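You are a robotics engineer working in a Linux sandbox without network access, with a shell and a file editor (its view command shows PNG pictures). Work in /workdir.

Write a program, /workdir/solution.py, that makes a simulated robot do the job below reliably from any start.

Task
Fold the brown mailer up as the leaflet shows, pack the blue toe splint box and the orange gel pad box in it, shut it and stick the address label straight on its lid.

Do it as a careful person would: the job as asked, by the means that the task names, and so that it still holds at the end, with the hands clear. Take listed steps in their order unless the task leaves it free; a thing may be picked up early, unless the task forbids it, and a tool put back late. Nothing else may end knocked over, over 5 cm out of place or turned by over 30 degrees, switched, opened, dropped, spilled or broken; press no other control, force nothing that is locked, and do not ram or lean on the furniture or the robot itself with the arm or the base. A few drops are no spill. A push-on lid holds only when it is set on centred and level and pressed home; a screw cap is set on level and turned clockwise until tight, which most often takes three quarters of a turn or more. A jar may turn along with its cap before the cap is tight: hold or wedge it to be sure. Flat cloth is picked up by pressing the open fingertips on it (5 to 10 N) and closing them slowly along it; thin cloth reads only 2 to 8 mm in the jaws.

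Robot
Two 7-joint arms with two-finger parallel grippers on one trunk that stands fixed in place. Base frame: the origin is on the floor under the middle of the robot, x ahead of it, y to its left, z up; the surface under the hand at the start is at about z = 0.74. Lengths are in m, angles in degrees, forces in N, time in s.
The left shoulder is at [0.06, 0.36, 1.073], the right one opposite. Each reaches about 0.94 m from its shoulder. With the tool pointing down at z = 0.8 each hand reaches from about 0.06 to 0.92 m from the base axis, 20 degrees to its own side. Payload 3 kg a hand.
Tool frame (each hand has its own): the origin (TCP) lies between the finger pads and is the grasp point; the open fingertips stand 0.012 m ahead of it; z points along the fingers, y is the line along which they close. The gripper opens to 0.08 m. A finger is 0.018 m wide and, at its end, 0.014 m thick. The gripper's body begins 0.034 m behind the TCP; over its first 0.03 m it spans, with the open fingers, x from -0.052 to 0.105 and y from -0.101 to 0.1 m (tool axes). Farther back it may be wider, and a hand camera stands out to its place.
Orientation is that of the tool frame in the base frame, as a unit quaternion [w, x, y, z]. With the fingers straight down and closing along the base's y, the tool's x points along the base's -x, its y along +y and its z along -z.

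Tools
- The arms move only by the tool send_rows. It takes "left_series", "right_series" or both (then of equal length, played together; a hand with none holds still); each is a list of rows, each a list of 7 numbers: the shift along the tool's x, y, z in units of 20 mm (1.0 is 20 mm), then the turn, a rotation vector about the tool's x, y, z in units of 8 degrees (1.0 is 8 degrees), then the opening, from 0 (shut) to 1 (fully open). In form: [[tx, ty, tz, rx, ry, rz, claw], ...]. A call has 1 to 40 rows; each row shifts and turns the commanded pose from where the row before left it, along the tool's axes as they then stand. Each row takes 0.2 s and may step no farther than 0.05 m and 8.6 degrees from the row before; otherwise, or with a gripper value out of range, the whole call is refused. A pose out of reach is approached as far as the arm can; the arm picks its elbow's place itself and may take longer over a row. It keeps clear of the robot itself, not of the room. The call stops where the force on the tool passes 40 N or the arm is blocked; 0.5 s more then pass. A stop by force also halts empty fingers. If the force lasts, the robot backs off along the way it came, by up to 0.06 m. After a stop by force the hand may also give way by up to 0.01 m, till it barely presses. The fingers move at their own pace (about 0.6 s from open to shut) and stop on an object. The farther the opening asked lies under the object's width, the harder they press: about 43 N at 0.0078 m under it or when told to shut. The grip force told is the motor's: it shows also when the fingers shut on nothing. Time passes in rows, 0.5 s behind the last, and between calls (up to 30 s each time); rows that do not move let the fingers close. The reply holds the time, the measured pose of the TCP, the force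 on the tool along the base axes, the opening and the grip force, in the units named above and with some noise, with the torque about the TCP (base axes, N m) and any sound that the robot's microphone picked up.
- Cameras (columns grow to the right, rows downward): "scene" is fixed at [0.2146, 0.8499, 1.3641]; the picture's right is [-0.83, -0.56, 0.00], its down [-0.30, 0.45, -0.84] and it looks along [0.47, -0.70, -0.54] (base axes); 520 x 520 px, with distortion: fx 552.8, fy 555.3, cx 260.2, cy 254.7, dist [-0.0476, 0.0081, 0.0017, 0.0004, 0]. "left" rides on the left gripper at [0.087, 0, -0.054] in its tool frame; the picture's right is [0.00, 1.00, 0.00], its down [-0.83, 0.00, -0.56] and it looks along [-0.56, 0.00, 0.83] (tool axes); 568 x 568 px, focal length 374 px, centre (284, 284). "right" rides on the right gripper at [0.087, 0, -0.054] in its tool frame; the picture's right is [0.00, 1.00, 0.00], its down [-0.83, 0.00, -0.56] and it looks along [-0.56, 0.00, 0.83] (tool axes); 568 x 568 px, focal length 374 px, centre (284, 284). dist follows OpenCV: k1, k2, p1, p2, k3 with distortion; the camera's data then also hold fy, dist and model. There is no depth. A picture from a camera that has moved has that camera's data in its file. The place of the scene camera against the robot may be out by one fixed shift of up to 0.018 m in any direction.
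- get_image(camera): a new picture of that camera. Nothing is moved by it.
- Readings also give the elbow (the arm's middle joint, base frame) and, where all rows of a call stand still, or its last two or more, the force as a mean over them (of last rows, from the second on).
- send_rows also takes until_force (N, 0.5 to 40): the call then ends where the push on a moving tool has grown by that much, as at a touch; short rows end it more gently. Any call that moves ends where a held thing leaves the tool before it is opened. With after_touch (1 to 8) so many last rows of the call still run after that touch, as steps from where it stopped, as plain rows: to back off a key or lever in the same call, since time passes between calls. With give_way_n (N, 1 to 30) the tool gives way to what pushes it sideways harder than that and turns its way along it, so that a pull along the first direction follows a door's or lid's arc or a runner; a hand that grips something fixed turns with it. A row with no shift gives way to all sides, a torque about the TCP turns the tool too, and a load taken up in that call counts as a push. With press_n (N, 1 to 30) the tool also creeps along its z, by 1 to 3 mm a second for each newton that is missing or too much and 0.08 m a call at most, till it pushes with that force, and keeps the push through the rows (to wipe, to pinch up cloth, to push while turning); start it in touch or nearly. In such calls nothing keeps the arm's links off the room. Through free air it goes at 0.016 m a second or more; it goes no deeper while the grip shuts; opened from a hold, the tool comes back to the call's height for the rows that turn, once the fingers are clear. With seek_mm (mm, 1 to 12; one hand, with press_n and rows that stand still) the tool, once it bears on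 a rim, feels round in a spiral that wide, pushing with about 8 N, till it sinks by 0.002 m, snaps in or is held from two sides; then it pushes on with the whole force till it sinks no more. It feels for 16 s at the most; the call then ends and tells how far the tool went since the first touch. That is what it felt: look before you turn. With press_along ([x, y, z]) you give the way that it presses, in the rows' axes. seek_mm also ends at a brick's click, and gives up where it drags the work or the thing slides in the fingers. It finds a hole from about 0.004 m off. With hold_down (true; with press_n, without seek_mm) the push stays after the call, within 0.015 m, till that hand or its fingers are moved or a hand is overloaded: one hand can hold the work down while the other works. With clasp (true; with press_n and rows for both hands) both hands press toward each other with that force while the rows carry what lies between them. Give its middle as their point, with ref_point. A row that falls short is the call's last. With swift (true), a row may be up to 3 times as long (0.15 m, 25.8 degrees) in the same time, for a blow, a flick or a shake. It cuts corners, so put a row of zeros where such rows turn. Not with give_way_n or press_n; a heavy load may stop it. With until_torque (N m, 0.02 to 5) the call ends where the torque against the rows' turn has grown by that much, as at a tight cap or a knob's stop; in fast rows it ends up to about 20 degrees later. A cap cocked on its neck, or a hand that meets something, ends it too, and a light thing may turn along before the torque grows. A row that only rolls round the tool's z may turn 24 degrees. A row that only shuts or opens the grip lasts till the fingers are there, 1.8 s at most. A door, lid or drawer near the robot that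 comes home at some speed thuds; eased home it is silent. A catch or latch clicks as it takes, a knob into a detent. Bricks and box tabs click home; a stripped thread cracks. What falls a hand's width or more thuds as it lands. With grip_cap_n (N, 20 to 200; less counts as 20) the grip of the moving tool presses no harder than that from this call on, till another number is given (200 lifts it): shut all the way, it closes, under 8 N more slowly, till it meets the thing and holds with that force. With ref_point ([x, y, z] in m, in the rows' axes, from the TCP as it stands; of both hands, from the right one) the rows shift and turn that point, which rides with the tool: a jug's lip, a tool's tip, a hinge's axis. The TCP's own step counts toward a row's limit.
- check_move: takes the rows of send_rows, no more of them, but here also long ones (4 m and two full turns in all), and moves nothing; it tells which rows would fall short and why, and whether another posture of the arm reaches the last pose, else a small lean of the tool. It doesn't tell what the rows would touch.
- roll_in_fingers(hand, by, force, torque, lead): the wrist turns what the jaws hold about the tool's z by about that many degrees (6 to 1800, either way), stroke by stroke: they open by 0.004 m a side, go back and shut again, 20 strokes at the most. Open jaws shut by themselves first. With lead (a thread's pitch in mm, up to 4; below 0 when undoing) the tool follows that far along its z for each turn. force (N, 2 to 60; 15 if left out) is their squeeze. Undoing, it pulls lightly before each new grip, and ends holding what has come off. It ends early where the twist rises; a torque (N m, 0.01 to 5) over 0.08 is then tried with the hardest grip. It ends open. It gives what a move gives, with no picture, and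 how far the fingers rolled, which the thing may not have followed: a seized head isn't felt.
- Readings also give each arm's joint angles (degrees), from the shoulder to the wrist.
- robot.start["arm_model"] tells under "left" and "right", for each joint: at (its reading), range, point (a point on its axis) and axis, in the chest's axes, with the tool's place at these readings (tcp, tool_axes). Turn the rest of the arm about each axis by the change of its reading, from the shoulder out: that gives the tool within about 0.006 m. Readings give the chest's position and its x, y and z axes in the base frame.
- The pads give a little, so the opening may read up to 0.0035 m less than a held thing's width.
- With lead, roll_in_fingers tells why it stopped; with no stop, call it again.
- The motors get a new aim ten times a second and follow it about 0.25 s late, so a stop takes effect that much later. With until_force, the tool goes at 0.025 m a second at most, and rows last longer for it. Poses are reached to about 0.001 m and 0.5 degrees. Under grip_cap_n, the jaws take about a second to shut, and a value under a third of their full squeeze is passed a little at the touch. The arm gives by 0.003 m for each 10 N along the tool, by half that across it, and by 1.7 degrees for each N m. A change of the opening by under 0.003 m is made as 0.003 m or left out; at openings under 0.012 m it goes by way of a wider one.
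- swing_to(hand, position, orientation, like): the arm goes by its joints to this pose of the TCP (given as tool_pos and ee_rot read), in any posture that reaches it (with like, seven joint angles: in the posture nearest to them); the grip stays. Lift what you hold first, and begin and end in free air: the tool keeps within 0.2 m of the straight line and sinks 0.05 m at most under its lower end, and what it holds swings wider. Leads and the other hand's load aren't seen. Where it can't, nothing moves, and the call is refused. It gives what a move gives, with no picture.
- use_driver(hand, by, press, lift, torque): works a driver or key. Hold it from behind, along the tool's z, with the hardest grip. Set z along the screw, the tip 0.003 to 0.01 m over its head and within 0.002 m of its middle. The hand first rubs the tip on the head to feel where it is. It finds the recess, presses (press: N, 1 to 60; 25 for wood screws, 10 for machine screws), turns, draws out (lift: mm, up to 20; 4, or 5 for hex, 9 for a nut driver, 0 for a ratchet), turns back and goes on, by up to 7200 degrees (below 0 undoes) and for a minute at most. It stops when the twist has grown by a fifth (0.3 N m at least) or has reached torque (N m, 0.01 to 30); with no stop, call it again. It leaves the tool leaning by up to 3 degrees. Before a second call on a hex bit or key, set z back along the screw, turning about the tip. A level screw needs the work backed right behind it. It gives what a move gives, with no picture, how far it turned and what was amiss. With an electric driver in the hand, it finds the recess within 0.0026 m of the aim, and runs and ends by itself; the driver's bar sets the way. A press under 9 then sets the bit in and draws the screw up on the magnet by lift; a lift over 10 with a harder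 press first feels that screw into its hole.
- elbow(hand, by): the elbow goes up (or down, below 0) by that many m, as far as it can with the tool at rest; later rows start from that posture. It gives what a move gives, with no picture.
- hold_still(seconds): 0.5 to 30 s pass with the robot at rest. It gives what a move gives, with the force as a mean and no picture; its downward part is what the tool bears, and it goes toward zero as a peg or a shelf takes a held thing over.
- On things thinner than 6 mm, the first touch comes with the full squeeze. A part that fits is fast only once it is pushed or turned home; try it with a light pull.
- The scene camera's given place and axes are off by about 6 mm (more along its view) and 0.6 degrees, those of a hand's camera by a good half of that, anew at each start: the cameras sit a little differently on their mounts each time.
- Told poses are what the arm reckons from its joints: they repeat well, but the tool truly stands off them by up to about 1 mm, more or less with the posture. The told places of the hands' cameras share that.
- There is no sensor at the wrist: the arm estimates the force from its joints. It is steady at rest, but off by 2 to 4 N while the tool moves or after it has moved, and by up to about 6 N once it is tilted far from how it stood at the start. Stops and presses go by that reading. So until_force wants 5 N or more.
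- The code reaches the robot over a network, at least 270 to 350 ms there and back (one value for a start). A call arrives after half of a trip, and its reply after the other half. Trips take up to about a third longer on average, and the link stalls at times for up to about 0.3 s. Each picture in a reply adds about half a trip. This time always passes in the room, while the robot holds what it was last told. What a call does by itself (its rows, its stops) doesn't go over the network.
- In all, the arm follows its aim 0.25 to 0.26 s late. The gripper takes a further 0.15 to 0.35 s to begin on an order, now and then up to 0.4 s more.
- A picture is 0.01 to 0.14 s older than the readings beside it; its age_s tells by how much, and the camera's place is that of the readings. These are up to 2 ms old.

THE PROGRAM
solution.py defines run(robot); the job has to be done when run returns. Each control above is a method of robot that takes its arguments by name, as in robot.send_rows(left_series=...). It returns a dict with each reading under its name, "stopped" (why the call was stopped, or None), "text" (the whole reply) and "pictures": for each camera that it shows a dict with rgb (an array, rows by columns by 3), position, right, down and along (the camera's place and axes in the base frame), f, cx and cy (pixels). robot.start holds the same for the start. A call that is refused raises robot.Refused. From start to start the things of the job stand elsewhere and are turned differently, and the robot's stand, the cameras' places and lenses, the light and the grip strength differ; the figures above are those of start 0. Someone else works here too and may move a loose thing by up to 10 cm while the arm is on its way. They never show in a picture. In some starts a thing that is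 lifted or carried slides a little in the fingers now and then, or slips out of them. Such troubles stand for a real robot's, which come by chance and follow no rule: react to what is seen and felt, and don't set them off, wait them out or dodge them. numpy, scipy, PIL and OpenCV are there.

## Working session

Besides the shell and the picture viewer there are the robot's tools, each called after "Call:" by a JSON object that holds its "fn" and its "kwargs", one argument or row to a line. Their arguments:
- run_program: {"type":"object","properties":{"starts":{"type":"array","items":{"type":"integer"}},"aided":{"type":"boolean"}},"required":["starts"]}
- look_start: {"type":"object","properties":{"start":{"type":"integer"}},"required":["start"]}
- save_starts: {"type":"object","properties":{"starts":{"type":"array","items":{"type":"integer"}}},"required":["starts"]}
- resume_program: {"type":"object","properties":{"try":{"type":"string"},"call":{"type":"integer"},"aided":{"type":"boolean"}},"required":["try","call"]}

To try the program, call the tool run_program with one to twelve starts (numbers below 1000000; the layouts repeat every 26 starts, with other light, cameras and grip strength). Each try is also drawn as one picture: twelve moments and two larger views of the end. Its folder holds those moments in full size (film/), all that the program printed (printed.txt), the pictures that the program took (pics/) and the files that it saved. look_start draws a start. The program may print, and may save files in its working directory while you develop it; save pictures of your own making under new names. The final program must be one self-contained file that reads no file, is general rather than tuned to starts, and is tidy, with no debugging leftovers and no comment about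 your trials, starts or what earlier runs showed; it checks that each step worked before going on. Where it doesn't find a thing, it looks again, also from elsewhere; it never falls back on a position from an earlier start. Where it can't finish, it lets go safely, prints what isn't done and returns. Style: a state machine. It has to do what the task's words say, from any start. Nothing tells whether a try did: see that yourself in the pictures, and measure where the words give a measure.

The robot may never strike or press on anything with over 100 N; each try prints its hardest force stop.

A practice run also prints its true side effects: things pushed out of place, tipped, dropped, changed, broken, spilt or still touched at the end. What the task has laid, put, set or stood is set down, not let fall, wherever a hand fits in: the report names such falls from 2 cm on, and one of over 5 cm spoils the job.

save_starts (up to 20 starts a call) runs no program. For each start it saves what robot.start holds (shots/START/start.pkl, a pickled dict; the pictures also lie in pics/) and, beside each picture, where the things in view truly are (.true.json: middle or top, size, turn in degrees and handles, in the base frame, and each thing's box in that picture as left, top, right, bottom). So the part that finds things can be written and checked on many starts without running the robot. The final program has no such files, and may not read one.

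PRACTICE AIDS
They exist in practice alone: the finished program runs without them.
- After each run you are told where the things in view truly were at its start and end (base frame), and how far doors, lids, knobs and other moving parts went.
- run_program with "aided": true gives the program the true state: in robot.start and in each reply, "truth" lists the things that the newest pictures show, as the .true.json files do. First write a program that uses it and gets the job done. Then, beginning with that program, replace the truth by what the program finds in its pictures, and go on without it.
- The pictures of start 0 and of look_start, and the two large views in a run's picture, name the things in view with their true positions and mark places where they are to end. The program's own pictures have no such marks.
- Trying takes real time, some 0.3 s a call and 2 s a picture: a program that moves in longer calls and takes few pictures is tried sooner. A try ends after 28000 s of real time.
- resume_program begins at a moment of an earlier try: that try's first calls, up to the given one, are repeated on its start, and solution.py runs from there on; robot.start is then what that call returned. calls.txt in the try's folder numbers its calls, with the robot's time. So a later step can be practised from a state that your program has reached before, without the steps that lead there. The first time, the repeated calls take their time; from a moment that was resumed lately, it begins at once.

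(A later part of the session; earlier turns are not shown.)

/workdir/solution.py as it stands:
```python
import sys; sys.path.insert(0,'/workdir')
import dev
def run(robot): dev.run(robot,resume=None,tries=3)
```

```bash
cd /workdir && cat src/3_plan.py; sed -n 310,340p src/4_job.py
```

```text
# ---------------------------------------------------------------- room on the table

PIVOT = 50                  # v of the middle of the flat blank
# Seen from the point of the front edge at which the mailer is worked on (mm):
FEEDER_BAN = [(0, -385), (45, -385), (60, -300), (170, -300), (250, -255), (290, -150), (300, 0), (0, 0)]
GOODS_BAN = [(-50, 350), (0, 350), (140, 335), (330, 235), (420, 100), (420, -400), (-50, -400)]


def clearance(state, size, points):
    """How far (mm) the points are from an oblong thing."""
    beyond = abs(frame_of(state).of(points)[..., :2]) - np.array(size[:2]) / 2
    return np.linalg.norm(np.maximum(beyond, 0), axis=-1) + np.minimum(beyond.max(-1), 0)


def border(state, size):
    frame, corners = frame_of(state), np.array(oblong(-0.5, 0.5, -0.5, 0.5)) * size[:2]
    return np.array([frame.at(*(a + (b - a) * k)) for a, b in zip(corners, np.roll(corners, 1, 0)) for k in (0, 0.5)])


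def depth_in(polygon, origin, points):
    """How deep (mm) the points reach into a polygon that is given from origin."""
    return max(cv2.pointPolygonTest(np.float32(polygon), point, True)
               for point in ((points[:, :2] - origin) * 1000).tolist())


def glide(start, goal, step, swing, pivot=0):
    """Frames from start to goal, at most step mm and swing degrees apart, turning about (0, pivot)."""
    a, b = start.at(0, pivot)[:2], goal.at(0, pivot)[:2]
    count = 2 + int(max(np.linalg.norm(b - a) * 1000 / step, abs(goal.yaw - start.yaw) / swing))
    return [Frame(point - pivot / 1000 * ray(yaw + 90), yaw, start.side)
            for point, yaw in zip(np.linspace(a, b, count), np.linspace(start.yaw, goal.yaw, count))]


class Table:
    """The table's edges, the things on it and the lane (a y) in which the mailer is worked on."""

    def __init__(self, edge, left):
        self.edge, self.left = edge, left
        self.bounds = edge, edge + 0.55, -0.7, left
        self.things = {}
        self.lane = None

    def others(self, name=None):
        return [(state, GOODS.get(other, FEEDER_SIZE)) for other, state in self.things.items() if other != name]

    def choose_lane(self):
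        feeder = border(state_of(Frame(frame_of(self.things['feeder']).at(0, -15), self.things['feeder']['yaw'])),
                        (FEEDER_SIZE[0], FEEDER_SIZE[1] + 30))
        self.lane = min(np.arange(0.1, 0.245, 0.01), key=lambda y: max(0, depth_in(FEEDER_BAN, (self.edge, y), feeder)))

    def station(self, depth, yaw, side=1, right=0):
        return Frame((self.edge + depth / 1000, self.lane - right / 1000), yaw, side)

    def in_the_way(self, name, state):
        return depth_in(GOODS_BAN, (self.edge, self.lane), border(state, GOODS[name]))

    def parking(self, name, mailer):
        """The nearest place for a box that leaves the mailer room to turn."""
        own, blank = self.things[name], MAILER.footprint(mailer)

        def cost(state):
            rim = border(state, GOODS[name])
            reach = np.linalg.norm(frame_of(state).centre[:2] - SHOULDER['left']) * 1000
            faults = [self.in_the_way(name, state) + 10, 30 - clearance(state, GOODS[name], blank).min(),
                      25 - (rim[:, 0].min() - self.edge) * 1000, 25 - (self.left - rim[:, 1].max()) * 1000,
                      (rim[:, 0].max() - self.edge) * 1000 - 420, 370 - reach, reach - 720]
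            faults += [60 - clearance(other, size, rim).min() for other, size in self.others(name)]
            return 30 * np.maximum(faults, 0).sum() + apart(state, own)
        return min(({'x': x, 'y': y, 'yaw': yaw} for yaw in (own['yaw'], 0)
                    for x in self.edge * 1000 + np.arange(55, 400, 20)
                    for y in np.arange(self.left * 1000 - 55, self.lane * 1000 + 150, -20)), key=cost)

    def drag_risk(self, frames, rim):
        """How much a drag along these frames crowds the other things, and the best hand and u to press at."""
        points = np.array([frame.centre + rim @ frame.axes.T / 1000 for frame in frames])
        faults = [25 - clearance(state, size, points).min(1) for state, size in self.others()]
        faults += [(points[..., 0].max(1) - self.edge) * 1000 - 400,
                   [25 - (frame.at(0, PIVOT)[0] - self.edge) * 1000 for frame in frames]]
        grips = []
        for u, hand in itertools.product((124, -124), HANDS):
            spots = np.array([frame.at(u, 0) for frame in frames])
            reach = np.linalg.norm(spots[:, :2] - SHOULDER[hand], axis=1) * 1000
            awkward = [62 - (spots[:, 0] - self.edge) * 1000, 330 - reach, reach - 760,
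                       125 - clearance(self.things['feeder'], FEEDER_SIZE, spots)]
            grips.append((np.maximum(awkward, 0).sum() + reach.max() / 5000, hand, u))
        risk, hand, u = min(grips)
        return np.maximum(faults, 0).sum() + risk, hand, u

    def plan_drag(self, mailer, goal):
        """The first leg of the cheapest way to the goal, directly or by way of a turning place: its end, hand and u."""
        start = frame_of(mailer)
        rim = start.of(MAILER.footprint(mailer))[::3]

        def leg(a, b):
            frames = glide(a, b, 20, 6, PIVOT)
            risk, hand, u = self.drag_risk(frames, rim)
            return 10 + len(frames) + risk, b, hand, u
        ends = [Frame(goal.centre, start.yaw + wrap(goal.yaw - start.yaw, middle)) for middle in (-180, 180)]
        plans = [leg(start, end) for end in ends]
        if min(plan[0] - abs(plan[1].yaw - start.yaw) / 6 for plan in plans) > 25:
            for end, share, depth, aside in itertools.product(ends, (0, 0.3, 0.7, 1), (100, 145, 190), (-60, 0, 60)):
                yaw = start.yaw + (end.yaw - start.yaw) * share
                via = Frame(self.station(depth, 0).at(0, aside)[:2] - PIVOT / 1000 * ray(yaw + 90), yaw)
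                cost, *first = leg(start, via)
                plans.append((cost + leg(via, end)[0], *first))
        return min(plans, key=lambda plan: plan[0])[1:]


# ---------------------------------------------------------------- poses of the hands at the work

TIP_EDGE = (-9, 0, 0)       # the edge of the shut fingertips that faces away from the camera
BACK_SPAN, LID_SPAN = 61.4, 109.1
BACK_HINGE, LID_HINGE = np.array([56.5, 1.5]), np.array([57.3, 62.9])       # (v, w), the latter on the raised wall

# The shut fingers (u, v, w, lean) as they sweep an ear into the box.
EAR_SWEEPS = {
    'front ear': [(132, -90, 30, 6), (141, -61, 29, 6), (139, -45, 28, 6), (127, -31, 26, 6),
                  (112, -22, 25, 6), (95, -18, 25, 6), (82, -23, 25, 6), (73, -28, 25, 6)],
    'back ear': [(113, 128, 22, 53), (114, 110, 22, 53), (122, 96, 22, 49), (131, 79, 22, 44), (135, 58, 22, 44),
                 (128, 38, 22, 44), (111, 25, 22, 44), (92, 22, 22, 44), (82, 27, 22, 44), (76, 34, 22, 44)]}


def hands_of(frame):
    """The hand that holds the mailer and the one that works at its +u end, with the front wall toward the robot."""
    return HANDS[::frame.side]


def flap_pose(frame, hinge, out, angle, radius, lean):
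    """The shut fingers against the underside of a flap that points from hinge (u, v) toward out when it is flat."""
    reach, rise = radius * ray(angle) + CARD / 2 * ray(angle - 90)
    return frame.pose((*(hinge + reach * ray(out)), CARD / 2 + rise), out, lean, 0, TIP_EDGE)


def wing_pose(frame, angle, radius=44):
    """Once clear of the table the hand leans away from the robot, which keeps the two wrists apart."""
    return flap_pose(frame, (82, 192), 0, angle, radius, [np.interp(angle, (30, 100), k) for k in ((25, 17), (0, -17))])


def tuck_pose(frame, angle, radius=None):
    u, usual = np.interp(angle, (10, 70), (71, 32)), np.interp(angle, (-16, 10), (48, 44))
    return flap_pose(frame, (u, 227), 90, angle, radius or usual, (0, 25))


def front_pose(frame, angle, radius=48):
    return flap_pose(frame, (72, -56.5), -90, angle, radius, (0, -np.interp(angle, (0, 40, 90, 132), (25, 30, 40, 42))))


def tuck_pinch(frame, end, slope, gap=0):
    """The pinch on the tuck flap, which rises at slope from the lid's end (v, w from the foot of the back wall)."""
    return frame.pose((0, *(BACK_HINGE + end + 19 * ray(slope))), 0, (0, 90 - slope), gap)


def front_pinch(frame, lean, gap=0):
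    """The pinch on the front wall, which takes on the hand's lean along v."""
    return frame.pose((-60, -56.5 + 30.5 * np.tan(np.radians(lean[1])), 32), 180, lean, gap)


def side_pinch(frame, gap=0):
    return frame.pose((-89.8, -22, 48), -90, (0, -42), gap)


def ear_paths(frame, ear):
    """Poses that come in from the side, sweep an ear into the box and leave it there."""
    camera, away = (-90, (0, 0, 50)) if ear == 'front ear' else (180, (50, 0, 30))
    sweep = [frame.pose(key[:3], camera, (key[3], 0)) for key in EAR_SWEEPS[ear]]
    return ([frame.shifted(sweep[0], 55, 0, 110), frame.shifted(sweep[0], 20, 0, 35)], sweep,
            [*sweep[-2:-5:-1], frame.shifted(sweep[-4], *away), frame.shifted(sweep[-4], 110, -10, 100)])


def nudge_path(frame):
    """Poses that reach under the lid from the side, push the back wall upright and come out again."""
    keys = (185, 95, 150), (150, 95, 75), (110, 92, 42), (79, 90, 38), (79, 70, 38)
    return [frame.pose(key, 180, (53, 0)) for key in keys + keys[-2::-1]]


def roll_paths(frame):
    """Poses that get under a side flap, raise it and tip its inner wall over with the back of a finger,
    and draw that wall down into the box with a finger's pad."""
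    def back(u, v, w):
        off_table = abs(frame.yaw + 90) - 16
        gap, lean, twist = (np.interp(w, (10, 70), ends) for ends in ((20, 50), (28, 35), (off_table, 0)))
        return frame.pose((u, v, w), twist - 90, lean * ray(twist), gap, (0, gap / 2 + 14.5, 0))

    def raised(angle):
        reach, rise = np.interp(angle, (50, 90), (117, 108)) * ray(angle) + CARD / 2 * ray(angle - 90)
        return back(93.2 + reach, np.interp(angle, (25, 75), (-45, -8)), CARD / 2 + rise)
    under = [back(234, -45, 20), back(234, -45, -12), back(213, -45, -12)]
    over = [back(94.7 + reach, -8, 62.6 + rise) for reach, rise in (46 * ray(angle) for angle in (102, 114, 126))]
    down = [frame.pose((u, -6, w), -90, (lean, 0), gap, (0, gap / 2, 0)) for u, w, lean, gap in (
        (64, 90, 33, 48), (61, 78, 28, 48), (59, 66, 22, 47), (58, 53, 14, 46), (60, 42, 7, 43), (66, 33, 2, 38),
        (73, 28, 0, 34))]
    return under, arc(raised, -6, 90, 6), over, down


def wall_pose(frame, w, gap, u=90):
    """The fingers astride a side wall."""
    return frame.pose((u, -2, w), -90, gap=gap)


def lid_pose(frame, slope, lean, gap):
    """One finger on the outside of the lid, which stands at slope (0 open, 180 shut), and the other ahead of it."""
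    rear = LID_HINGE + 66 * ray(slope) + CARD / 2 * ray(slope - 90)
    return frame.pose((22, *(rear + gap / 2 * ray(180 - lean))), 0, (0, lean), gap)


def straddle_pose(frame, slope, bend, radius=34):
    """One finger on the lid and the other, radius from its end, on the tuck flap, which they keep bent."""
    rear = 66 * ray(slope) + CARD / 2 * ray(slope - 90)
    front = LID_SPAN * ray(slope) + radius * ray(slope + bend) + CARD / 2 * ray(slope + bend - 90)
    lean = min(58, wrap(180 - np.degrees(np.arctan2(*(front - rear)[::-1]))))
    gap = min(68, np.linalg.norm(front - rear))
    return frame.pose((22, *(LID_HINGE + front - gap / 2 * ray(180 - lean))), 0, (0, lean), gap)


def grasp_pose(state, gap):
    pose = frame_of(state).pose((0, 0, 9), 180, gap=gap)
    return pose.but(spin=wrap(pose.spin, -45, 180))


def tab_pose(frame, camera, v, w, gap=0):
    """The hand leaning far toward -v, with the tip of its lower finger at (0, v, w)."""
    return frame.pose((0, *((v, w) + gap / 2 * ray(60))), camera, (0, -60), gap)


def taking_paths(label, skew, camera):
    """Poses that get the fingers round the label's free end, askew to it by skew, and peel it off the feeder."""
    pose = partial(tab_pose, Frame(label.at(0, -LABEL_GRIP), label.yaw + skew), camera)
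    return ([pose(-42, 170, 30), pose(-32, 70, 30), pose(-5, 65, 30)],
            [pose(0, 84), pose(-2, 95), pose(-12, 120), pose(-42, 190)])


def laying_paths(mailer, skew, camera, grip=(0, -LABEL_GRIP)):
    """Poses that bring the label, pinched at grip, over the lid, lay it down and slip the fingers off it."""
    pose = partial(tab_pose, Frame(mailer.at(grip[0], grip[1] + 5), mailer.yaw + skew), camera)
    return ([pose(7, 190), pose(7, 120)], [pose(7, 108), pose(7, 99), pose(3, 89), pose(-0.5, 79)],
            [pose(v, w, 24) for v, w in ((-0.5, 79), (-6, 79), (-12, 79), (-26, 79), (-51, 85), (-101, 150))])


def dab_pose(frame, v, w):
    return frame.pose((0, v, w), 90, (0, 25), 0, (9, 0, 0))


def lookout(hand, spot, away=0.22):
    """A pose from which the hand's camera looks across spot from its own side."""
    return Pose((np.clip(spot[0], 0.48, 0.62), spot[1] + OUTWARD[hand] * away, TABLE + 0.27), -90 * OUTWARD[hand], gap=80)


def overhead(spot, height, back=0.0, spin=0):
    """A pose above spot, drawn back toward the side of the camera."""
    return Pose((*(spot[:2] - back * ray(spin)), TABLE + height / 1000), spin, gap=80)

        def straight(*keys):
            return [tuck_pinch(frame, span * ray(rise), slope) for rise, span, slope in keys]

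        def bent(*keys):
            return [tuck_pinch(frame, BACK_SPAN * ray(wall) + LID_SPAN * ray(lid), slope) for wall, lid, slope in keys]
        wall = self.mailer.get('back', 0)
        lid = wall + self.mailer.get('lid', 0)
        pinch = bent((wall, lid, min(lid + self.mailer['tuck'], 90)))[0].but(gap=42)
        rise = straight(*[key for key in ((7, 171, 90), (15, 171, 92), (25, 171, 95), (35, 171, 98), (48, 171, 95),
                                          (60, 171, 98), (72, 171, 92), (80, 171, 86)) if key[0] > wall])
        sink = straight((72, 171, 80), (60, 171, 70), (48, 171, 60), (35, 171, 52), (22, 171, 46))
        over = bent((90, 25, 70), (105, 33, 70), (120, 40, 68), (135, 44, 65), (150, 46, 65), (165, 48, 65))
        self.pin('right', frame.pose((-25, -26, 12), -90, (0, -25), 80), 22, [pinch.backed(50), pinch] + rise + sink + over)
        arms.move('left', pinch.backed(50))
        arms.move('left', pinch, 12)
        self.pinch('left', 'the tuck flap', CARD)
        if wall - lid < 25:
            arms.move('left', rise + rise[-1:] * 10 + sink, 12)
            for pose in straight(*[(22, span, 46) for span in (163, 159, 155, 151)]):
                arms.move('left', pose, 12)
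            arms.move('left', bent((66, 3, 55), (78, 14, 66)), 6)
        arms.move('left', over, 6)
        arms.wait(8 + 5 * self.tries)
        arms.move('left', bent((150, 46, 65), (135, 42, 65), (115, 36, 68), (100, 31, 72), (88, 27, 78)), 6)
        arms.grip('left', 36)
        arms.move('left', arms.aim['left'].backed(50))
        arms.lift('right', 20)
        self.mailer.update({('back ear', side): -42 for side in (1, -1)})
        self.watch({'back': 85, 'lid': -62, 'tuck': 49})
        self.require_angle('back', 68, 100)
```

```bash
cd /workdir && cat src/2_vision.py
```

```text
# ---------------------------------------------------------------- models of the things

CARD = 3.0


def mailer_panels():
    """The flat blank. name: (parent, a point on the hinge, direction away from the hinge, outline)."""
    panels = {
        'base': (None, None, None, oblong(-93.2, 93.2, -56.5, 56.5)),
        'front': ('base', (0, -56.5), (0, -1),
                  [(-90, -56.5), (-90, -116.6), (-11, -116.6), (0, -106), (11, -116.6), (90, -116.6), (90, -56.5)]),
        'back': ('base', (0, 56.5), (0, 1), oblong(-90, 90, 56.5, 117.9)),
        'lid': ('back', (0, 117.9), (0, 1), oblong(-82, 82, 117.9, 227)),
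        'tuck': ('lid', (0, 227), (0, 1), [(-77, 227), (77, 227), (77, 263), (71.3, 275.5), (59, 281.7),
                                           (-59, 281.7), (-71.3, 275.5), (-77, 263)])}
    ear = [(89.9, 59), (138, 59), (142, 62.5), (142, 99.2), (116, 113.5), (89.9, 114.5)]
    wing = [(82, 120), (92, 122), (104, 129), (115, 140), (126, 155), (133.3, 166), (133.3, 202.2), (82, 220.7)]
    inner = [(161.1, 53.3), (219.7, 50.4), (221.7, 38), (221.7, 22), (219.7, 18)]
    for side in (1, -1):
        for name, parent, hinge, outline in (
                ('front ear', 'front', 89.9, [(u, -v) for u, v in ear]),
                ('back ear', 'back', 89.9, ear),
                ('wing', 'lid', 82, wing),
                ('outer', 'base', 93.2, oblong(93.2, 154.3, -57.5, 57.5)),
                ('top', ('outer', side), 154.3, oblong(154.3, 161.1, -54, 54)),
                ('inner', ('top', side), 161.1, inner + [(u, -v) for u, v in inner[::-1]])):
            panels[name, side] = parent, (side * hinge, 0), (side, 0), [(side * u, v) for u, v in outline]
    return panels


class Shape:
    """Hinged flat panels that reach from low to high. A state of it is a dict with x, y (mm),
    yaw and the angle of each panel that is not flat."""

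    def __init__(self, panels, low, high, spacing):
        self.panels, self.low, self.high = panels, low, high
        rim = []
        for index, panel in enumerate(panels.values()):
            outline = np.array(panel[3], float)
            following = np.roll(outline, -1, 0)
            sense = np.sign((outline[:, 0] * following[:, 1] - outline[:, 1] * following[:, 0]).sum())
            for a, b in zip(outline, following):
                length = np.linalg.norm(b - a)
                along, count = (b - a) / length, max(1, int(length / spacing))
                rim += [(index, *(a + (b - a) * k), *along, sense * along[1], -sense * along[0])
                        for k in (np.arange(count) + 0.5) / count]
        rim = np.array(rim)
        self.owner, self.rim, self.along, self.out = rim[:, 0].astype(int), rim[:, 1:3], rim[:, 3:5], rim[:, 5:7]

    def frames(self, state):
        placed = {None: (turn([0, 0, state['yaw']]), np.array([state['x'], state['y'], TABLE * 1000]))}
        for name, (parent, hinge, away, _) in self.panels.items():
            axes, origin = placed[parent]
            if state.get(name):
                fold = turn(np.array([away[1], -away[0], 0]) * state[name])
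                pivot = np.array([*hinge, (self.low + self.high) / 2])
                axes, origin = axes @ fold, origin + axes @ (pivot - fold @ pivot)
            placed[name] = axes, origin
        return [np.array([placed[name][i] for name in self.panels]) / 1000 for i in (0, 1)]

    @staticmethod
    def place(frames, owner, uv, w):
        return np.einsum('nij,nj->ni', frames[0][owner], np.c_[uv, np.broadcast_to(w, len(uv))]) + frames[1][owner]

    def solids(self, state):
        frames = self.frames(state)
        return [np.vstack([self.place(frames, [i] * len(panel[3]), panel[3], w) for w in (self.low, self.high)])
                for i, panel in enumerate(self.panels.values())]

    def footprint(self, state):
        return self.place(self.frames(state), self.owner, self.rim, 0)

    def contour(self, view, state):
        """The rim points that lie on the silhouette: their indices, heights, pixels and outward normals."""
        frames = self.frames(state)

        def pixels(uv, w=(self.low + self.high) / 2):
            return view.pixel(self.place(frames, self.owner, uv, w))
        middle = pixels(self.rim)
        normal = (pixels(self.rim + self.along) - middle)[:, ::-1] * [1, -1]
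        normal /= np.linalg.norm(normal, axis=1)[:, None] + 1e-9
        normal *= np.sign(((pixels(self.rim + self.out) - middle) * normal).sum(1))[:, None]
        low, high = pixels(self.rim, self.low), pixels(self.rim, self.high)
        top = ((high - low) * normal).sum(1) > 0
        edge, body = np.where(top[:, None], high, low), view.paint(self.solids(state))
        keep = np.flatnonzero((sample(body, edge + 2.5 * normal) + sample(body, edge + 6 * normal) < 0.01)
                              & (sample(view.free, edge) > 0.99))
        return keep, np.where(top, self.high, self.low)[keep], edge[keep], normal[keep]


def slab(length, width, low, high):
    return Shape({'body': (None, None, None, oblong(-length / 2, length / 2, -width / 2, width / 2))}, low, high, 4)


def frame_of(state, side=1):
    return Frame((state['x'] / 1000, state['y'] / 1000), state['yaw'], side)


def state_of(frame):
    return {'x': frame.centre[0] * 1000, 'y': frame.centre[1] * 1000, 'yaw': frame.yaw}


def apart(a, b):
    return np.hypot(a['x'] - b['x'], a['y'] - b['y'])


MAILER = Shape(mailer_panels(), 0, CARD, 6)
GOODS = {'blue': (105, 48, 18), 'orange': (85, 50, 17)}
FEEDER_SIZE = (118, 107, 75)
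FEEDER = slab(*FEEDER_SIZE[:2], 0, FEEDER_SIZE[2])
LABEL_SIZE, LABEL_HEIGHT = (60, 80), 75
LABEL_OUT = 48              # from the middle of the feeder's body to that of the label
LABEL_GRIP = 28             # from the middle of the label to where it is pinched
ROUGH = {'x': 30, 'y': 30, 'yaw': 20}


# ---------------------------------------------------------------- vision

def sample(image, pixels, order=1):
    return map_coordinates(image, [pixels[..., 1] - 0.5, pixels[..., 0] - 0.5], order=order, cval=0)


def closed(mask, size):
    return cv2.morphologyEx(np.float32(mask), cv2.MORPH_CLOSE, np.ones((size, size)))


class View:
    """A picture of a hand's camera, as brightness and warmth against the colour of the table."""

    def __init__(self, eyes, hand, picture, solids):
        self.eyes, self.hand = eyes, hand
        self.eye = np.array(picture['position'])
        self.axes = np.array([picture[key] for key in ('right', 'down', 'along')]).T
        self.focal, self.centre = picture['f'], np.array([picture['cx'], picture['cy']])
        self.size = picture['rgb'].shape[:2]
        self.free = 1 - cv2.dilate(self.paint(solids), np.ones((11, 11)))       # not hidden by a hand
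        self.free[:4] = self.free[-4:] = self.free[:, :4] = self.free[:, -4:] = 0
        rgb = cv2.GaussianBlur(np.float32(picture['rgb']), (0, 0), 0.8)
        if hand not in eyes.white:
            eyes.white[hand] = self.table_colour(rgb)
        rgb /= eyes.white[hand]
        self.light = rgb.mean(2)
        self.warm = (rgb[..., 0] - rgb[..., 2]) / (3 * self.light + 0.05)
        self.brown = np.clip(np.minimum(self.warm / 0.15, (0.4 - self.warm) / 0.1), 0, 1)

    def table_colour(self, rgb):
        x, y = np.meshgrid(np.arange(0.5, 0.8, 0.004), np.arange(-0.55, 0.55, 0.004))
        pixels = self.pixel(np.c_[x.ravel(), y.ravel(), np.full(x.size, TABLE)])
        column, row = pixels[sample(self.free, pixels, 0) > 0].astype(int).T
        colours = rgb[row, column]
        return np.median(colours[(np.ptp(colours, axis=1) < 0.25 * colours.max(1)) & (colours.max(1) > 80)], 0)

    def camera(self):
        """Place and axes of the camera, with the error of its mount taken out."""
        mount = self.eyes.mount[self.hand]
        axes = self.axes @ turn(mount[3:])
        return self.eye + axes @ mount[:3] / 1000, axes

    def pixel(self, points):
        eye, axes = self.camera()
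        local = (points - eye) @ axes
        return self.centre + self.focal * local[..., :2] / np.maximum(local[..., 2:], 1e-3)

    def ground(self, pixels, height):
        eye, axes = self.camera()
        rays = np.c_[(pixels - self.centre) / self.focal, np.ones(len(pixels))] @ axes.T
        return eye + rays * ((TABLE + height / 1000 - eye[2]) / np.minimum(rays[:, 2], -1e-3))[:, None]

    def paint(self, solids):
        """The silhouette of convex solids, each given by its corners and cut off just before the lens."""
        image = np.zeros(self.size, np.uint8)
        for corners in solids:
            depth = (corners - self.eye) @ self.axes[:, 2] - 0.02
            ahead, behind = np.flatnonzero(depth > 0), np.flatnonzero(depth <= 0)
            cuts = [corners[i] + (corners[j] - corners[i]) * depth[i] / (depth[i] - depth[j])
                    for i in ahead for j in behind]
            if len(ahead):
                outline = np.int32(np.clip(self.pixel(np.vstack([corners[ahead], *cuts])) - 0.5, -2e4, 2e4) * 8)
                cv2.fillConvexPoly(image, cv2.convexHull(outline), 1, shift=3)
        return np.float32(image)


class Eyes:
    def __init__(self, arms):
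        self.arms = arms
        self.mount = {hand: np.zeros(6) for hand in HANDS}      # shift (mm) and turn (degrees) of each camera
        self.white = {}

    def views(self, hands=HANDS):
        return [View(self, hand, self.arms.robot.get_image(camera=hand)['pictures'][hand],
                     [solid for other in HANDS for solid in self.hand_solids(other, other != hand)]) for hand in hands]

    def hand_solids(self, hand, whole):
        half = self.arms.opening(hand) / 2
        boxes = [((-11, 11), (s * (half - 2), s * (half + thick)), z)
                 for s in (1, -1) for thick, z in ((17, (-7, 14)), (28, (-36, -7)))]
        if whole:
            boxes += [((-33, 33), (-104, 104), (-150, -33)), ((-56, 116), (-20, 20), (-100, -42)),
                      ((-58, 58), (-58, 58), (-350, -105))]
        pose = self.arms.measured(hand)
        return [pose.points(list(itertools.product(*box))) for box in boxes]


def find_steps(view, mask, pixels, normals, reach):
    """How far along each normal the mask steps down, and whether it does so at all."""
    offsets = np.arange(-reach - 5, reach + 5.1, 0.5)
    line = pixels[:, None] + offsets[:, None] * normals[:, None]
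    total, seen = np.cumsum(sample(mask, line), 1), sample(view.free, line, 0)
    i, n = np.arange(10, len(offsets) - 10), np.arange(len(pixels))
    step = (2 * total[:, i] - total[:, i - 10] - total[:, i + 10]) / 10 * seen[:, i - 10] * seen[:, i + 10]
    best = (step * (1 - 0.3 * abs(offsets[i]) / reach)).argmax(1)
    k = i[best]
    inside, outside = (total[n, k - 6] - total[n, k - 10]) / 4, (total[n, k + 10] - total[n, k + 6]) / 4
    level = ((total[n, k + 6] - total[n, k - 6]) / 12 - outside) / np.maximum(inside - outside, 0.1)
    return offsets[k] + 0.25 + 6 * (level - 0.5), step[n, best] > 0.5


def fit(shape, views, masks, state, spread, reaches, mounts=None):
    """Fits the silhouette to the masks by the entries of state that spread names (with how far each may be
    out), and by the cameras' mounts if given. Returns the state and the share of the contour that fits."""
    keys, hands = list(spread), list(mounts or ())
    prior = np.r_[[state.get(key, 0.0) for key in keys], np.zeros(6 * len(hands))]
    sigma = np.r_[list(spread.values()), [3, 3, 4, 0.35, 0.35, 0.35] * len(hands)]

    def unpack(values):
        for i, hand in enumerate(hands):
            mounts[hand] = values[len(keys) + 6 * i:][:6].copy()
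        return {**state, **dict(zip(keys, values))}

    def misfit(values):
        frames = shape.frames(unpack(values))
        return np.concatenate([(view.pixel(shape.place(frames, shape.owner[i], shape.rim[i], w)) * normals).sum(1) - goal
                               for view, i, w, normals, goal in matches])

    def cost(values):
        error, scale = misfit(values), reach / 4
        return np.r_[np.sign(error) * scale * np.sqrt(np.log1p((error / scale) ** 2)), (values - prior) / sigma]
    values = prior
    for reach in reaches:
        matches, count = [], 0
        for view, mask in zip(views, masks):
            i, w, pixels, normals = shape.contour(view, unpack(values))
            offset, good = find_steps(view, mask, pixels, normals, reach)
            matches.append((view, i[good], w[good], normals[good], ((pixels * normals).sum(1) + offset)[good]))
            count += len(i)
        values = prior + sigma * least_squares(lambda z: cost(prior + sigma * z), (values - prior) / sigma, max_nfev=12).x
    return unpack(values), (abs(misfit(values)) < 2.5).sum() / max(count, 30)


def search(shape, views, masks, state, reach, turns, step):
    """The place within reach and turns of state where the mask lies just inside the contour and not outside it."""
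    grid = np.arange(-reach, reach + 1, step)
    shifts = np.array([(x, y, 0) for x in grid for y in grid])[:, None] / 1000
    yaws = np.arange(-turns, turns + 1, 6)
    frames = shape.frames(state)
    centre, some = frames[1][0], np.arange(0, len(shape.rim), 1 + len(shape.rim) // 200)
    inner, outer = (shape.place(frames, shape.owner[some], shape.rim[some] + d * shape.out[some], shape.high)
                    for d in (-step, step))
    score = np.zeros((len(yaws), len(shifts)))
    for view, mask in zip(views, masks):
        vote = (cv2.GaussianBlur(mask, (0, 0), 3) - 0.5) * view.free
        hulls = [cv2.convexHull(np.float32(view.pixel(solid))) for solid in shape.solids(state)]
        clear = [all(cv2.pointPolygonTest(hull, pixel, False) < 0 for hull in hulls) for pixel in view.pixel(outer).tolist()]
        points, sign = np.vstack([inner[clear], outer[clear]]), np.repeat([1, -1], sum(clear))
        for j, yaw in enumerate(yaws):
            score[j] += sample(vote, view.pixel(centre + (points - centre) @ turn([0, 0, yaw]).T + shifts), 0) @ sign
    j, i = np.unravel_index(score.argmax(), score.shape)
    x, y, _ = (centre + shifts[i, 0]) * 1000
    return {**state, 'x': x, 'y': y, 'yaw': state['yaw'] + yaws[j]}


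def settle(views, state, before):
    """Changes the mailer's place, and the hinges that have been folded from their angles before,
    while its silhouette comes to cover more brown. A fold may have sprung back or failed altogether."""
    votes = [(view.brown - 0.5) * view.free for view in views]
    best = -np.inf

    def attempt(changes, gain):
        nonlocal state, best
        solids = MAILER.solids({**state, **changes})
        cover = sum(float((view.paint(solids) * vote).sum()) for view, vote in zip(views, votes))
        if cover > best + gain:
            state, best = {**state, **changes}, cover

    def refine(keys, steps):
        for step, key, sense in itertools.product(steps, keys, (1, -1)):
            attempt({key: state[key] + sense * step / (3 if key == 'yaw' else 1)}, 15)
    meant = state
    attempt({}, 0)
    refine(ROUGH, (12, 6, 3))
    for hinges, share in itertools.product([before, *zip(before)], (0, 0.2, 0.4, 0.6, 1)):
        attempt({key: before[key] + share * (meant[key] - before[key]) for key in hinges}, 100)
    refine([*ROUGH, *before], (12, 12, 6, 6, 3))
    return state


def track_mailer(views, state, fresh):
    """The mailer near its last state, or wherever it has been moved to; None if it isn't seen.
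    fresh holds the angles expected of the hinges that have been folded since."""
    before, state = {key: state.get(key, 0) for key in fresh}, {**state, **fresh}
    masks = [view.brown for view in views]
    spread = {**dict.fromkeys(state, 4), **ROUGH, **dict.fromkeys(fresh, 20)}
    best, best_share = None, 0.55
    for moved in (False, True):
        start = search(MAILER, views, masks, state, 132, 42, 12) if moved else state
        found, share = fit(MAILER, views, masks, settle(views, start, before), spread, (16, 8, 5))
        if share > best_share + 0.1 * moved:
            best, best_share = found, share
        if best_share > 0.75:
            break
    return best


def table_edge(views, axis, across, along):
    """The first of the places across at which a line (x or y constant, by axis) runs along a step in colour."""
    grid = np.broadcast_arrays(across[:, None], along)
    points = np.stack([grid[axis], grid[1 - axis], np.full(grid[0].shape, TABLE)], -1)
    steps, seen = 0, 0
    for view in views:
        pixels = view.pixel(points)
        usable = sample(view.free * (1 - cv2.dilate(np.float32(view.warm > 0.08), np.ones((9, 9)))), pixels, 0)
        usable = usable[4:] * usable[:-4]
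        colour = np.log(sample(view.light, pixels) + 0.05), 5 * sample(view.warm, pixels)
        steps = steps + (np.minimum(np.hypot(*(c[4:] - c[:-4] for c in colour)) / 0.12, 1) * usable).sum(1)
        seen = seen + usable.sum(1)
    score = steps / (seen + 20)
    strong = np.flatnonzero(score > max(0.4, 0.6 * score.max()))
    return across[2 + strong[0] + score[strong[0]:][:5].argmax()] if len(strong) else None


def patches(views, masks, height, area, bounds):
    """States at the middles of the patches of the masks that are about area (cm2) large, the likeliest first."""
    found = []
    for view, mask in zip(views, masks):
        solid = cv2.morphologyEx(np.uint8(mask * view.free), cv2.MORPH_OPEN, np.ones((3, 3)))
        for outline in cv2.findContours(np.uint8(closed(solid, 7)), cv2.RETR_EXTERNAL, cv2.CHAIN_APPROX_SIMPLE)[0]:
            hull = cv2.convexHull(np.float32(view.ground(outline[:, 0] + 0.5, height)[:, :2]))
            x, y = cv2.minAreaRect(hull)[0]
            off = abs(np.log(cv2.contourArea(hull) * 1e4 / area + 1e-9))
            if off < 1.1 and bounds[0] < x < bounds[1] and bounds[2] < y < bounds[3]:
                found.append((off + 3 * np.hypot(x - view.eye[0], y - view.eye[1]), x * 1000, y * 1000))
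    return [{'x': x, 'y': y, 'yaw': 0} for _, x, y in sorted(found)[:4]]


def find_good(views, name, bounds, under=0):
    """The blue or the orange box, by its colour and the white band on its top; under: the height it lies at."""
    length, width, height = GOODS[name]
    box = slab(length, width, under, under + height)
    sense, least, faintest = (-1, 0.1, 0.1) if name == 'blue' else (1, 0.27, 0.3)
    tints = [sense * view.warm for view in views]
    best, best_share = None, 0.3
    for state in patches(views, [tint > least for tint in tints], box.high, 42, bounds):
        frame, near, masks = frame_of(state), [], []
        disc, ring = (np.array([frame.at(*r * ray(a), box.high) for a in range(0, 360, 10) for r in radii])
                      for radii in ((6, 12, 18, 24), (70, 85)))
        for view, tint in zip(views, tints):
            around = view.pixel(ring)
            around = around[sample(view.free, around, 0) > 0]
            level = np.percentile(sample(tint, view.pixel(disc)), 90)
            if len(around) > 12 and level > least + 0.03:
                floor, light = (np.median(sample(image, around)) for image in (tint, view.light))
                colour = np.clip(((tint - floor) / max(level - floor, 0.05) - faintest) / 0.15, 0, 1)
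                white = np.clip((view.light / light - 1.12) / 0.2, 0, 1) * (abs(view.warm) < 0.11)
                near.append(view)
                masks.append(closed(np.maximum(colour, white), 7))
        if near:
            state, share = fit(box, near, masks, search(box, near, masks, state, 20, 90, 4), ROUGH, (10, 6, 4))
            if share > best_share:
                best, best_share = state, share
    return best


def find_feeder(views, bounds):
    """The dark body of the feeder, turned so that its label sticks out toward -v."""
    masks = [np.float32(np.clip((0.8 - view.light) / 0.3, 0, 1) * (abs(view.warm) < 0.1)) for view in views]
    for state in patches(views, [mask > 0.7 for mask in masks], 45, 200, bounds):
        state, _ = fit(FEEDER, views, masks, search(FEEDER, views, masks, state, 32, 45, 8), ROUGH, (16, 8))

        def paleness(yaw):
            frame = frame_of({**state, 'yaw': yaw})
            front = np.array([frame.at(u, v, LABEL_HEIGHT) for u in range(-20, 21, 5) for v in range(-50, -14, 5)])
            return sum(sample(view.light * view.free, view.pixel(front)).sum() for view in views)
        yaw = wrap(max(state['yaw'] + 90 * np.arange(4), key=paleness))
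        state, share = fit(FEEDER, views, masks, {**state, 'yaw': yaw}, ROUGH, (12, 6))
        if share > 0.3:
            return state
    return None


def find_label(views, feeder):
    """The label on the feeder, by its edges against the dark body."""
    frame = frame_of(feeder)
    masks = [closed(np.clip((view.light - 0.5) / 0.45, 0, 1), 5) for view in views]
    state, share = fit(slab(*LABEL_SIZE, LABEL_HEIGHT, LABEL_HEIGHT + 0.2), views, masks,
                       state_of(Frame(frame.at(0, -LABEL_OUT), frame.yaw)), {'x': 5, 'y': 5, 'yaw': 3}, (10, 5, 3))
    return state if share > 0.35 else None


def label_over_lid(views, expected, height, droop):
    """The label, by its edges against the mailer. It is at height where it is pinched and droops from there."""
    shape = Shape({'droop': (None, (0, -LABEL_GRIP), (0, 1), oblong(-30, 30, -40, 40))}, height, height + 0.2, 4)
    masks = [closed((1 - view.brown) * np.clip((view.light - 0.6) / 0.3, 0, 1), 7) for view in views]
    spread = {'x': 6, 'y': 6, 'yaw': 10, 'droop': 15 if droop else 0.1}
    state, share = fit(shape, views, masks, {**state_of(expected), 'droop': droop}, spread, (28, 14, 6, 3))
    return state if share > 0.3 else None
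```

```bash
cd /workdir && cat mk.sh rs.py dev.py; ls; ls runs | tail -12; nproc
```

```text
#!/bin/bash
cd /workdir; cat src/*.py > prog.py; export OMP_NUM_THREADS=1; for k in "$@"; do python3 mock.py 1 $k > tmp/m_$k.txt 2>&1 & done; wait; for k in "$@"; do cat tmp/m_$k.txt; done | grep -v 'is packed' | cut -c1-${W:-170}
import sys,glob,re,os
os.system('cat /workdir/src/*.py > /workdir/prog.py')
extra=sys.argv[3] if len(sys.argv)>3 else 'tries=2'
if sys.argv[1]=='-': res=None; extra=sys.argv[2] if len(sys.argv)>2 else 'tries=2'
else:
    res=(sys.argv[1],sys.argv[2])
    for d in sorted(d for r in sys.argv[1].split(',') for d in glob.glob('/workdir/runs/%s*'%r)):
      for n in sys.argv[2].split(','):
        m=re.search(r'== %s t([\d.]+)'%n,open(d+'/log.txt').read())
        if not m: continue
        t=float(m.group(1)); c=min((l.split() for l in open(d+'/calls.txt')),key=lambda l:abs(float(l[1])-t)); print(os.path.basename(d),n,'call',c,t)
open('/workdir/solution.py','w').write("import sys; sys.path.insert(0,'/workdir')\nimport dev\ndef run(robot): dev.run(robot,resume=%r,%s)\n"%(res,extra))
"""development harness: logs, snapshots and resumes for prog.py"""
import numpy as np, cv2, pickle, glob, os, time, traceback, builtins
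import prog as P
np.set_printoptions(precision=1,suppress=True,linewidth=200)
def log(*a,f='log.txt'):
    with open(f,'a') as o: builtins.print(*a,file=o)
def trace(*a): log(*a,f='trace.txt')
def both(*a): log(*a); trace('##',*a)
NAMES={'front wall':'front','back wall':'back','lid':'lid','tuck flap':'tuck'}
for s,n in ((1,'right'),(-1,'left')):
    for a,b in (('front ear','front ear'),('back ear','back ear'),('lid wing','wing'),('outer wall','outer'),('wall top','top'),('inner wall','inner')): NAMES[n+' '+a]=(b,s)
def short(k): return k if isinstance(k,str) else ('R' if k[1]>0 else 'L')+''.join(w[:3] if i else w[0] if ' ' in k[0] else w for i,w in enumerate(k[0].split()))
FINE=[1.5]
GOOD={'blue':'blue toe splint box','orange':'orange gel pad box'}
class Proxy:
    def __init__(s,robot):
        s.r=robot; s.start=robot.start; s.Refused=robot.Refused; s.truth={}; s.age={}; s.t=robot.start.get('time',0); s.shown={}; s.take(robot.start); s.job=None; s.n=0
    def take(s,r):
        s.t=r.get('time',s.t)
        for t in r.get('truth') or []: s.truth[t['name']]=t; s.age[t['name']]=s.t
    def angles(s): return {k:s.truth['brown mailer '+n]['now'] for n,k in NAMES.items() if 'brown mailer '+n in s.truth}
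    def pose(s):
        m=s.truth.get('brown mailer'); return m and (m['centre'][0]*1000,m['centre'][1]*1000,m['yaw'],m['tilt'])
    def call(s,name,**kw):
        r=getattr(s.r,name)(**kw); s.take(r); s.n+=1
        if name not in('get_image','check_move'):
            with open('moves.pkl','ab') as o: pickle.dump((name,kw,{k:v for k,v in r.items() if k not in('pictures','truth')}),o)
        if name in('send_rows','hold_still','swing_to','elbow'):
            o='%6.1f %s'%(s.t,'wait' if name=='hold_still' else '')
            fr=s.job and s.job.mailer and P.frame_of(s.job.mailer)
            for h in P.HANDS:
                if h+'_series' in kw or kw.get('hand')==h or name=='hold_still' and np.linalg.norm(r[h+'_force'])>4:
                    w,x,y,z=r[h+'_ee_rot']; tip=np.array(r[h+'_tool_pos'])+0.012*P.Rotation.from_quat([x,y,z,w]).as_matrix()[:,2]; F=np.array(r[h+'_force'])
                    if fr: tip=fr.of(tip); F=F@fr.axes
                    else: tip=tip*1000
                    o+=' %s%d (%.0f %.0f %.0f) F(%.0f %.0f %.0f) g%.1f'%(h[0].upper(),len(kw.get(h+'_series',())),*tip,*F,r[h+'_opening']*1000)
                    J=np.array(r[h+'_joint angles'])
                    if np.abs(J-s.shown.get(h,0)).max()>12: o+=' J'+','.join('%.0f'%x for x in J); s.shown[h]=J
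            a=s.angles()
            for k,v in a.items():
                if abs(v-s.shown.get(k,0))>=FINE[0]: o+=(' %s=%.0f' if FINE[0]>1 else ' %s=%.1f')%(short(k),v); s.shown[k]=v
            p=s.pose()
            if p and p!=s.shown.get('p'): o+=' M(%.0f %.0f %.0f t%.0f)'%p; s.shown['p']=p
            trace(o)
            for l in r['text'].split('\n'):
                if not l.startswith(('left_','right_','chest','time','stopped: None','stops so','left joints','right joints')) and l.strip(): both('  %.0f TEXT'%s.t,l[:220])
        if r.get('stopped') and 'limit' in r['stopped']: [s.r.get_image(camera=c) for c in ('scene','left','right')]
        if name=='check_move': trace('check',r['text'][:150])
        return r
    def __getattr__(s,name):
        if name.startswith('__'): raise AttributeError(name)
        return lambda **kw: s.call(name,**kw)
def install(R):
    os.makedirs('views',exist_ok=True); os.makedirs('snap',exist_ok=True); count=[0]; init=P.View.__init__
    def view(self,eyes,hand,picture,solids):
        init(self,eyes,hand,picture,solids); count[0]+=1; self.id=count[0]
        pickle.dump((hand,{**picture,'rgb':cv2.imencode('.png',picture['rgb'])[1]},solids,dict(eyes.mount),dict(eyes.white),dict(R.truth),{k:R.t-v for k,v in R.age.items()}),open('views/%03d.pkl'%self.id,'wb'))
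    P.View.__init__=view
    shares=[]; fit=P.fit
    def fit2(*a,**k):
        r=fit(*a,**k); shares.append(r[1]); return r
    P.fit=fit2
    def err(s,t,m=360): return 'NONE' if not s else '(%.0f %.0f %.1f)'%(s['x'],s['y'],s['yaw']) if not t else 'e(%.1f %.1f %.1f)'%(s['x']-t['centre'][0]*1000,s['y']-t['centre'][1]*1000,P.wrap(s['yaw']-t['yaw'],0,m))
    def ids(views): return ','.join(v.hand[0]+str(v.id) for v in views)
    def wrapfn(name,show):
        f=getattr(P,name)
        def g(views,*a):
            del shares[:]; t0=time.process_time(); r=f(views,*a)
            with open('looks.pkl','ab') as o: pickle.dump((name,[v.id for v in views],a,r),o)
            both('  %.0f %s %s q%s %.1fs'%(R.t,name[:5] if name[0]=='t' else name[5:],ids(views),'/'.join('%.2f'%q for q in shares[-3:]),time.process_time()-t0),show(r,*a)); return r
        setattr(P,name,g)
    def mailer(r,state,fresh):
        if not r: return 'NONE'
        a=R.angles(); old=lambda k:'?' if R.t-R.age['brown mailer '+[n for n in NAMES if NAMES[n]==k][0]]>4 else ''
        return '(%.0f %.0f %.1f) '%(r['x'],r['y'],P.wrap(r['yaw']))+(err(r,R.truth['brown mailer']) if R.truth else '')+''.join(' %s %.0f/%s'%(short(k),r[k],'%.0f%s'%(a[k],old(k)) if k in a else '-') for k in r if k in fresh or k in a and abs(a[k]-r[k])>8 and not old(k))
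    wrapfn('track_mailer',mailer)
    wrapfn('find_good',lambda r,n,*a:n+' '+err(r,R.truth.get(GOOD[n]),180))
    wrapfn('find_label',lambda r,*a:err(r,R.truth.get('address label')))
    wrapfn('label_over_lid',lambda r,f,*a:'NONE' if not r else 'dev(%.1f %.1f %.1f) droop %.0f '%(*f.of(P.frame_of(r).centre)[:2],r['yaw']-f.yaw,r['droop'])+err(r,R.truth.get('address label')))
    wrapfn('find_feeder',lambda r,*a:err(r,None))
    press=P.Arms.press
    def press2(self,*a):
        press(self,*a)
        if R.job.state.name=='LABEL': [R.r.get_image(camera=c) for c in ('left','right')]
    P.Arms.press=press2
    P.print=lambda *a: (both('%.0f PRINT'%R.t,*a),builtins.print(*a))
def snapshot(job,name):
    a=job.arms; r=a.robot; a.robot=None; a.reply={k:v for k,v in a.reply.items() if k not in('pictures',)}
    pickle.dump((job,r.t,r.truth,r.age),open('snap/%s.pkl'%name,'wb')); a.robot=r
class Stop(BaseException): pass
def run(robot,resume=None,until=None,setup=None,tries=None,fine=1.5):
    FINE[0]=fine
    R=Proxy(robot); install(R); t0=time.time()
    if tries: P.TRIES=tries
    if resume:
        job,t,truth,age=min((pickle.load(open(f,'rb')) for r in resume[0].split(',') for n in resume[1].split(',') for f in glob.glob('/workdir/runs/%s*/snap/%s.pkl'%(r,n))),key=lambda s:abs(s[1]-R.t)); job.arms.robot=R; R.truth={**truth,**R.truth}; R.age={**age,**R.age}
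        both('resumed',t,R.t)
    else: job=P.Job(R)
    R.job=job; step=P.Job.step
    def step2(self):
        name=self.state.name+(str(self.tries) if self.tries else ''); snapshot(self,name)
        both('== %s t%.1f real %.0f'%(name,R.t,time.time()-t0),'edge %.3f left %.3f lane %.2f'%(self.table.edge,self.table.left,self.table.lane) if name=='CLEAR' else '')
        if self.state.name==until: raise Stop
        step(self)
    P.Job.step=step2
    try:
        if isinstance(setup,str): exec(open('/workdir/tmp/%s.py'%setup).read(),{'job':job,'R':R,'P':P,'np':np,'both':both,'Stop':Stop})
        elif setup: setup(job,R)
        job.run()
    except Stop: pass
    except Exception: both(traceback.format_exc()[-900:])
    both('END t%.1f real %.0f'%(R.t,time.time()-t0),' '.join('%s=%.0f'%(short(k),v) for k,v in R.angles().items()))
__pycache__
core.py
d1.py
d2.py
d3.py
d4.py
d5.py
d6.py
d7.py
d8.py
data.py
dev.py
geom.py
last.sh
lib.py
mk.sh
mock.py
mont.py
ops.py
pics
prog.py
rect.py
rs.py
runs
shots
solution.py
src
start0
tmp
tr.sh
v1.py
v2.py
v3.py
v4.py
v5.py
v6.py
v7.py
v8.py
vis.py
077_start0
077_start1
077_start3
077_start4
078_start0
079_start0
080_start0
081_start0
082_start1
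082_start2
082_start3
082_start4
2
```

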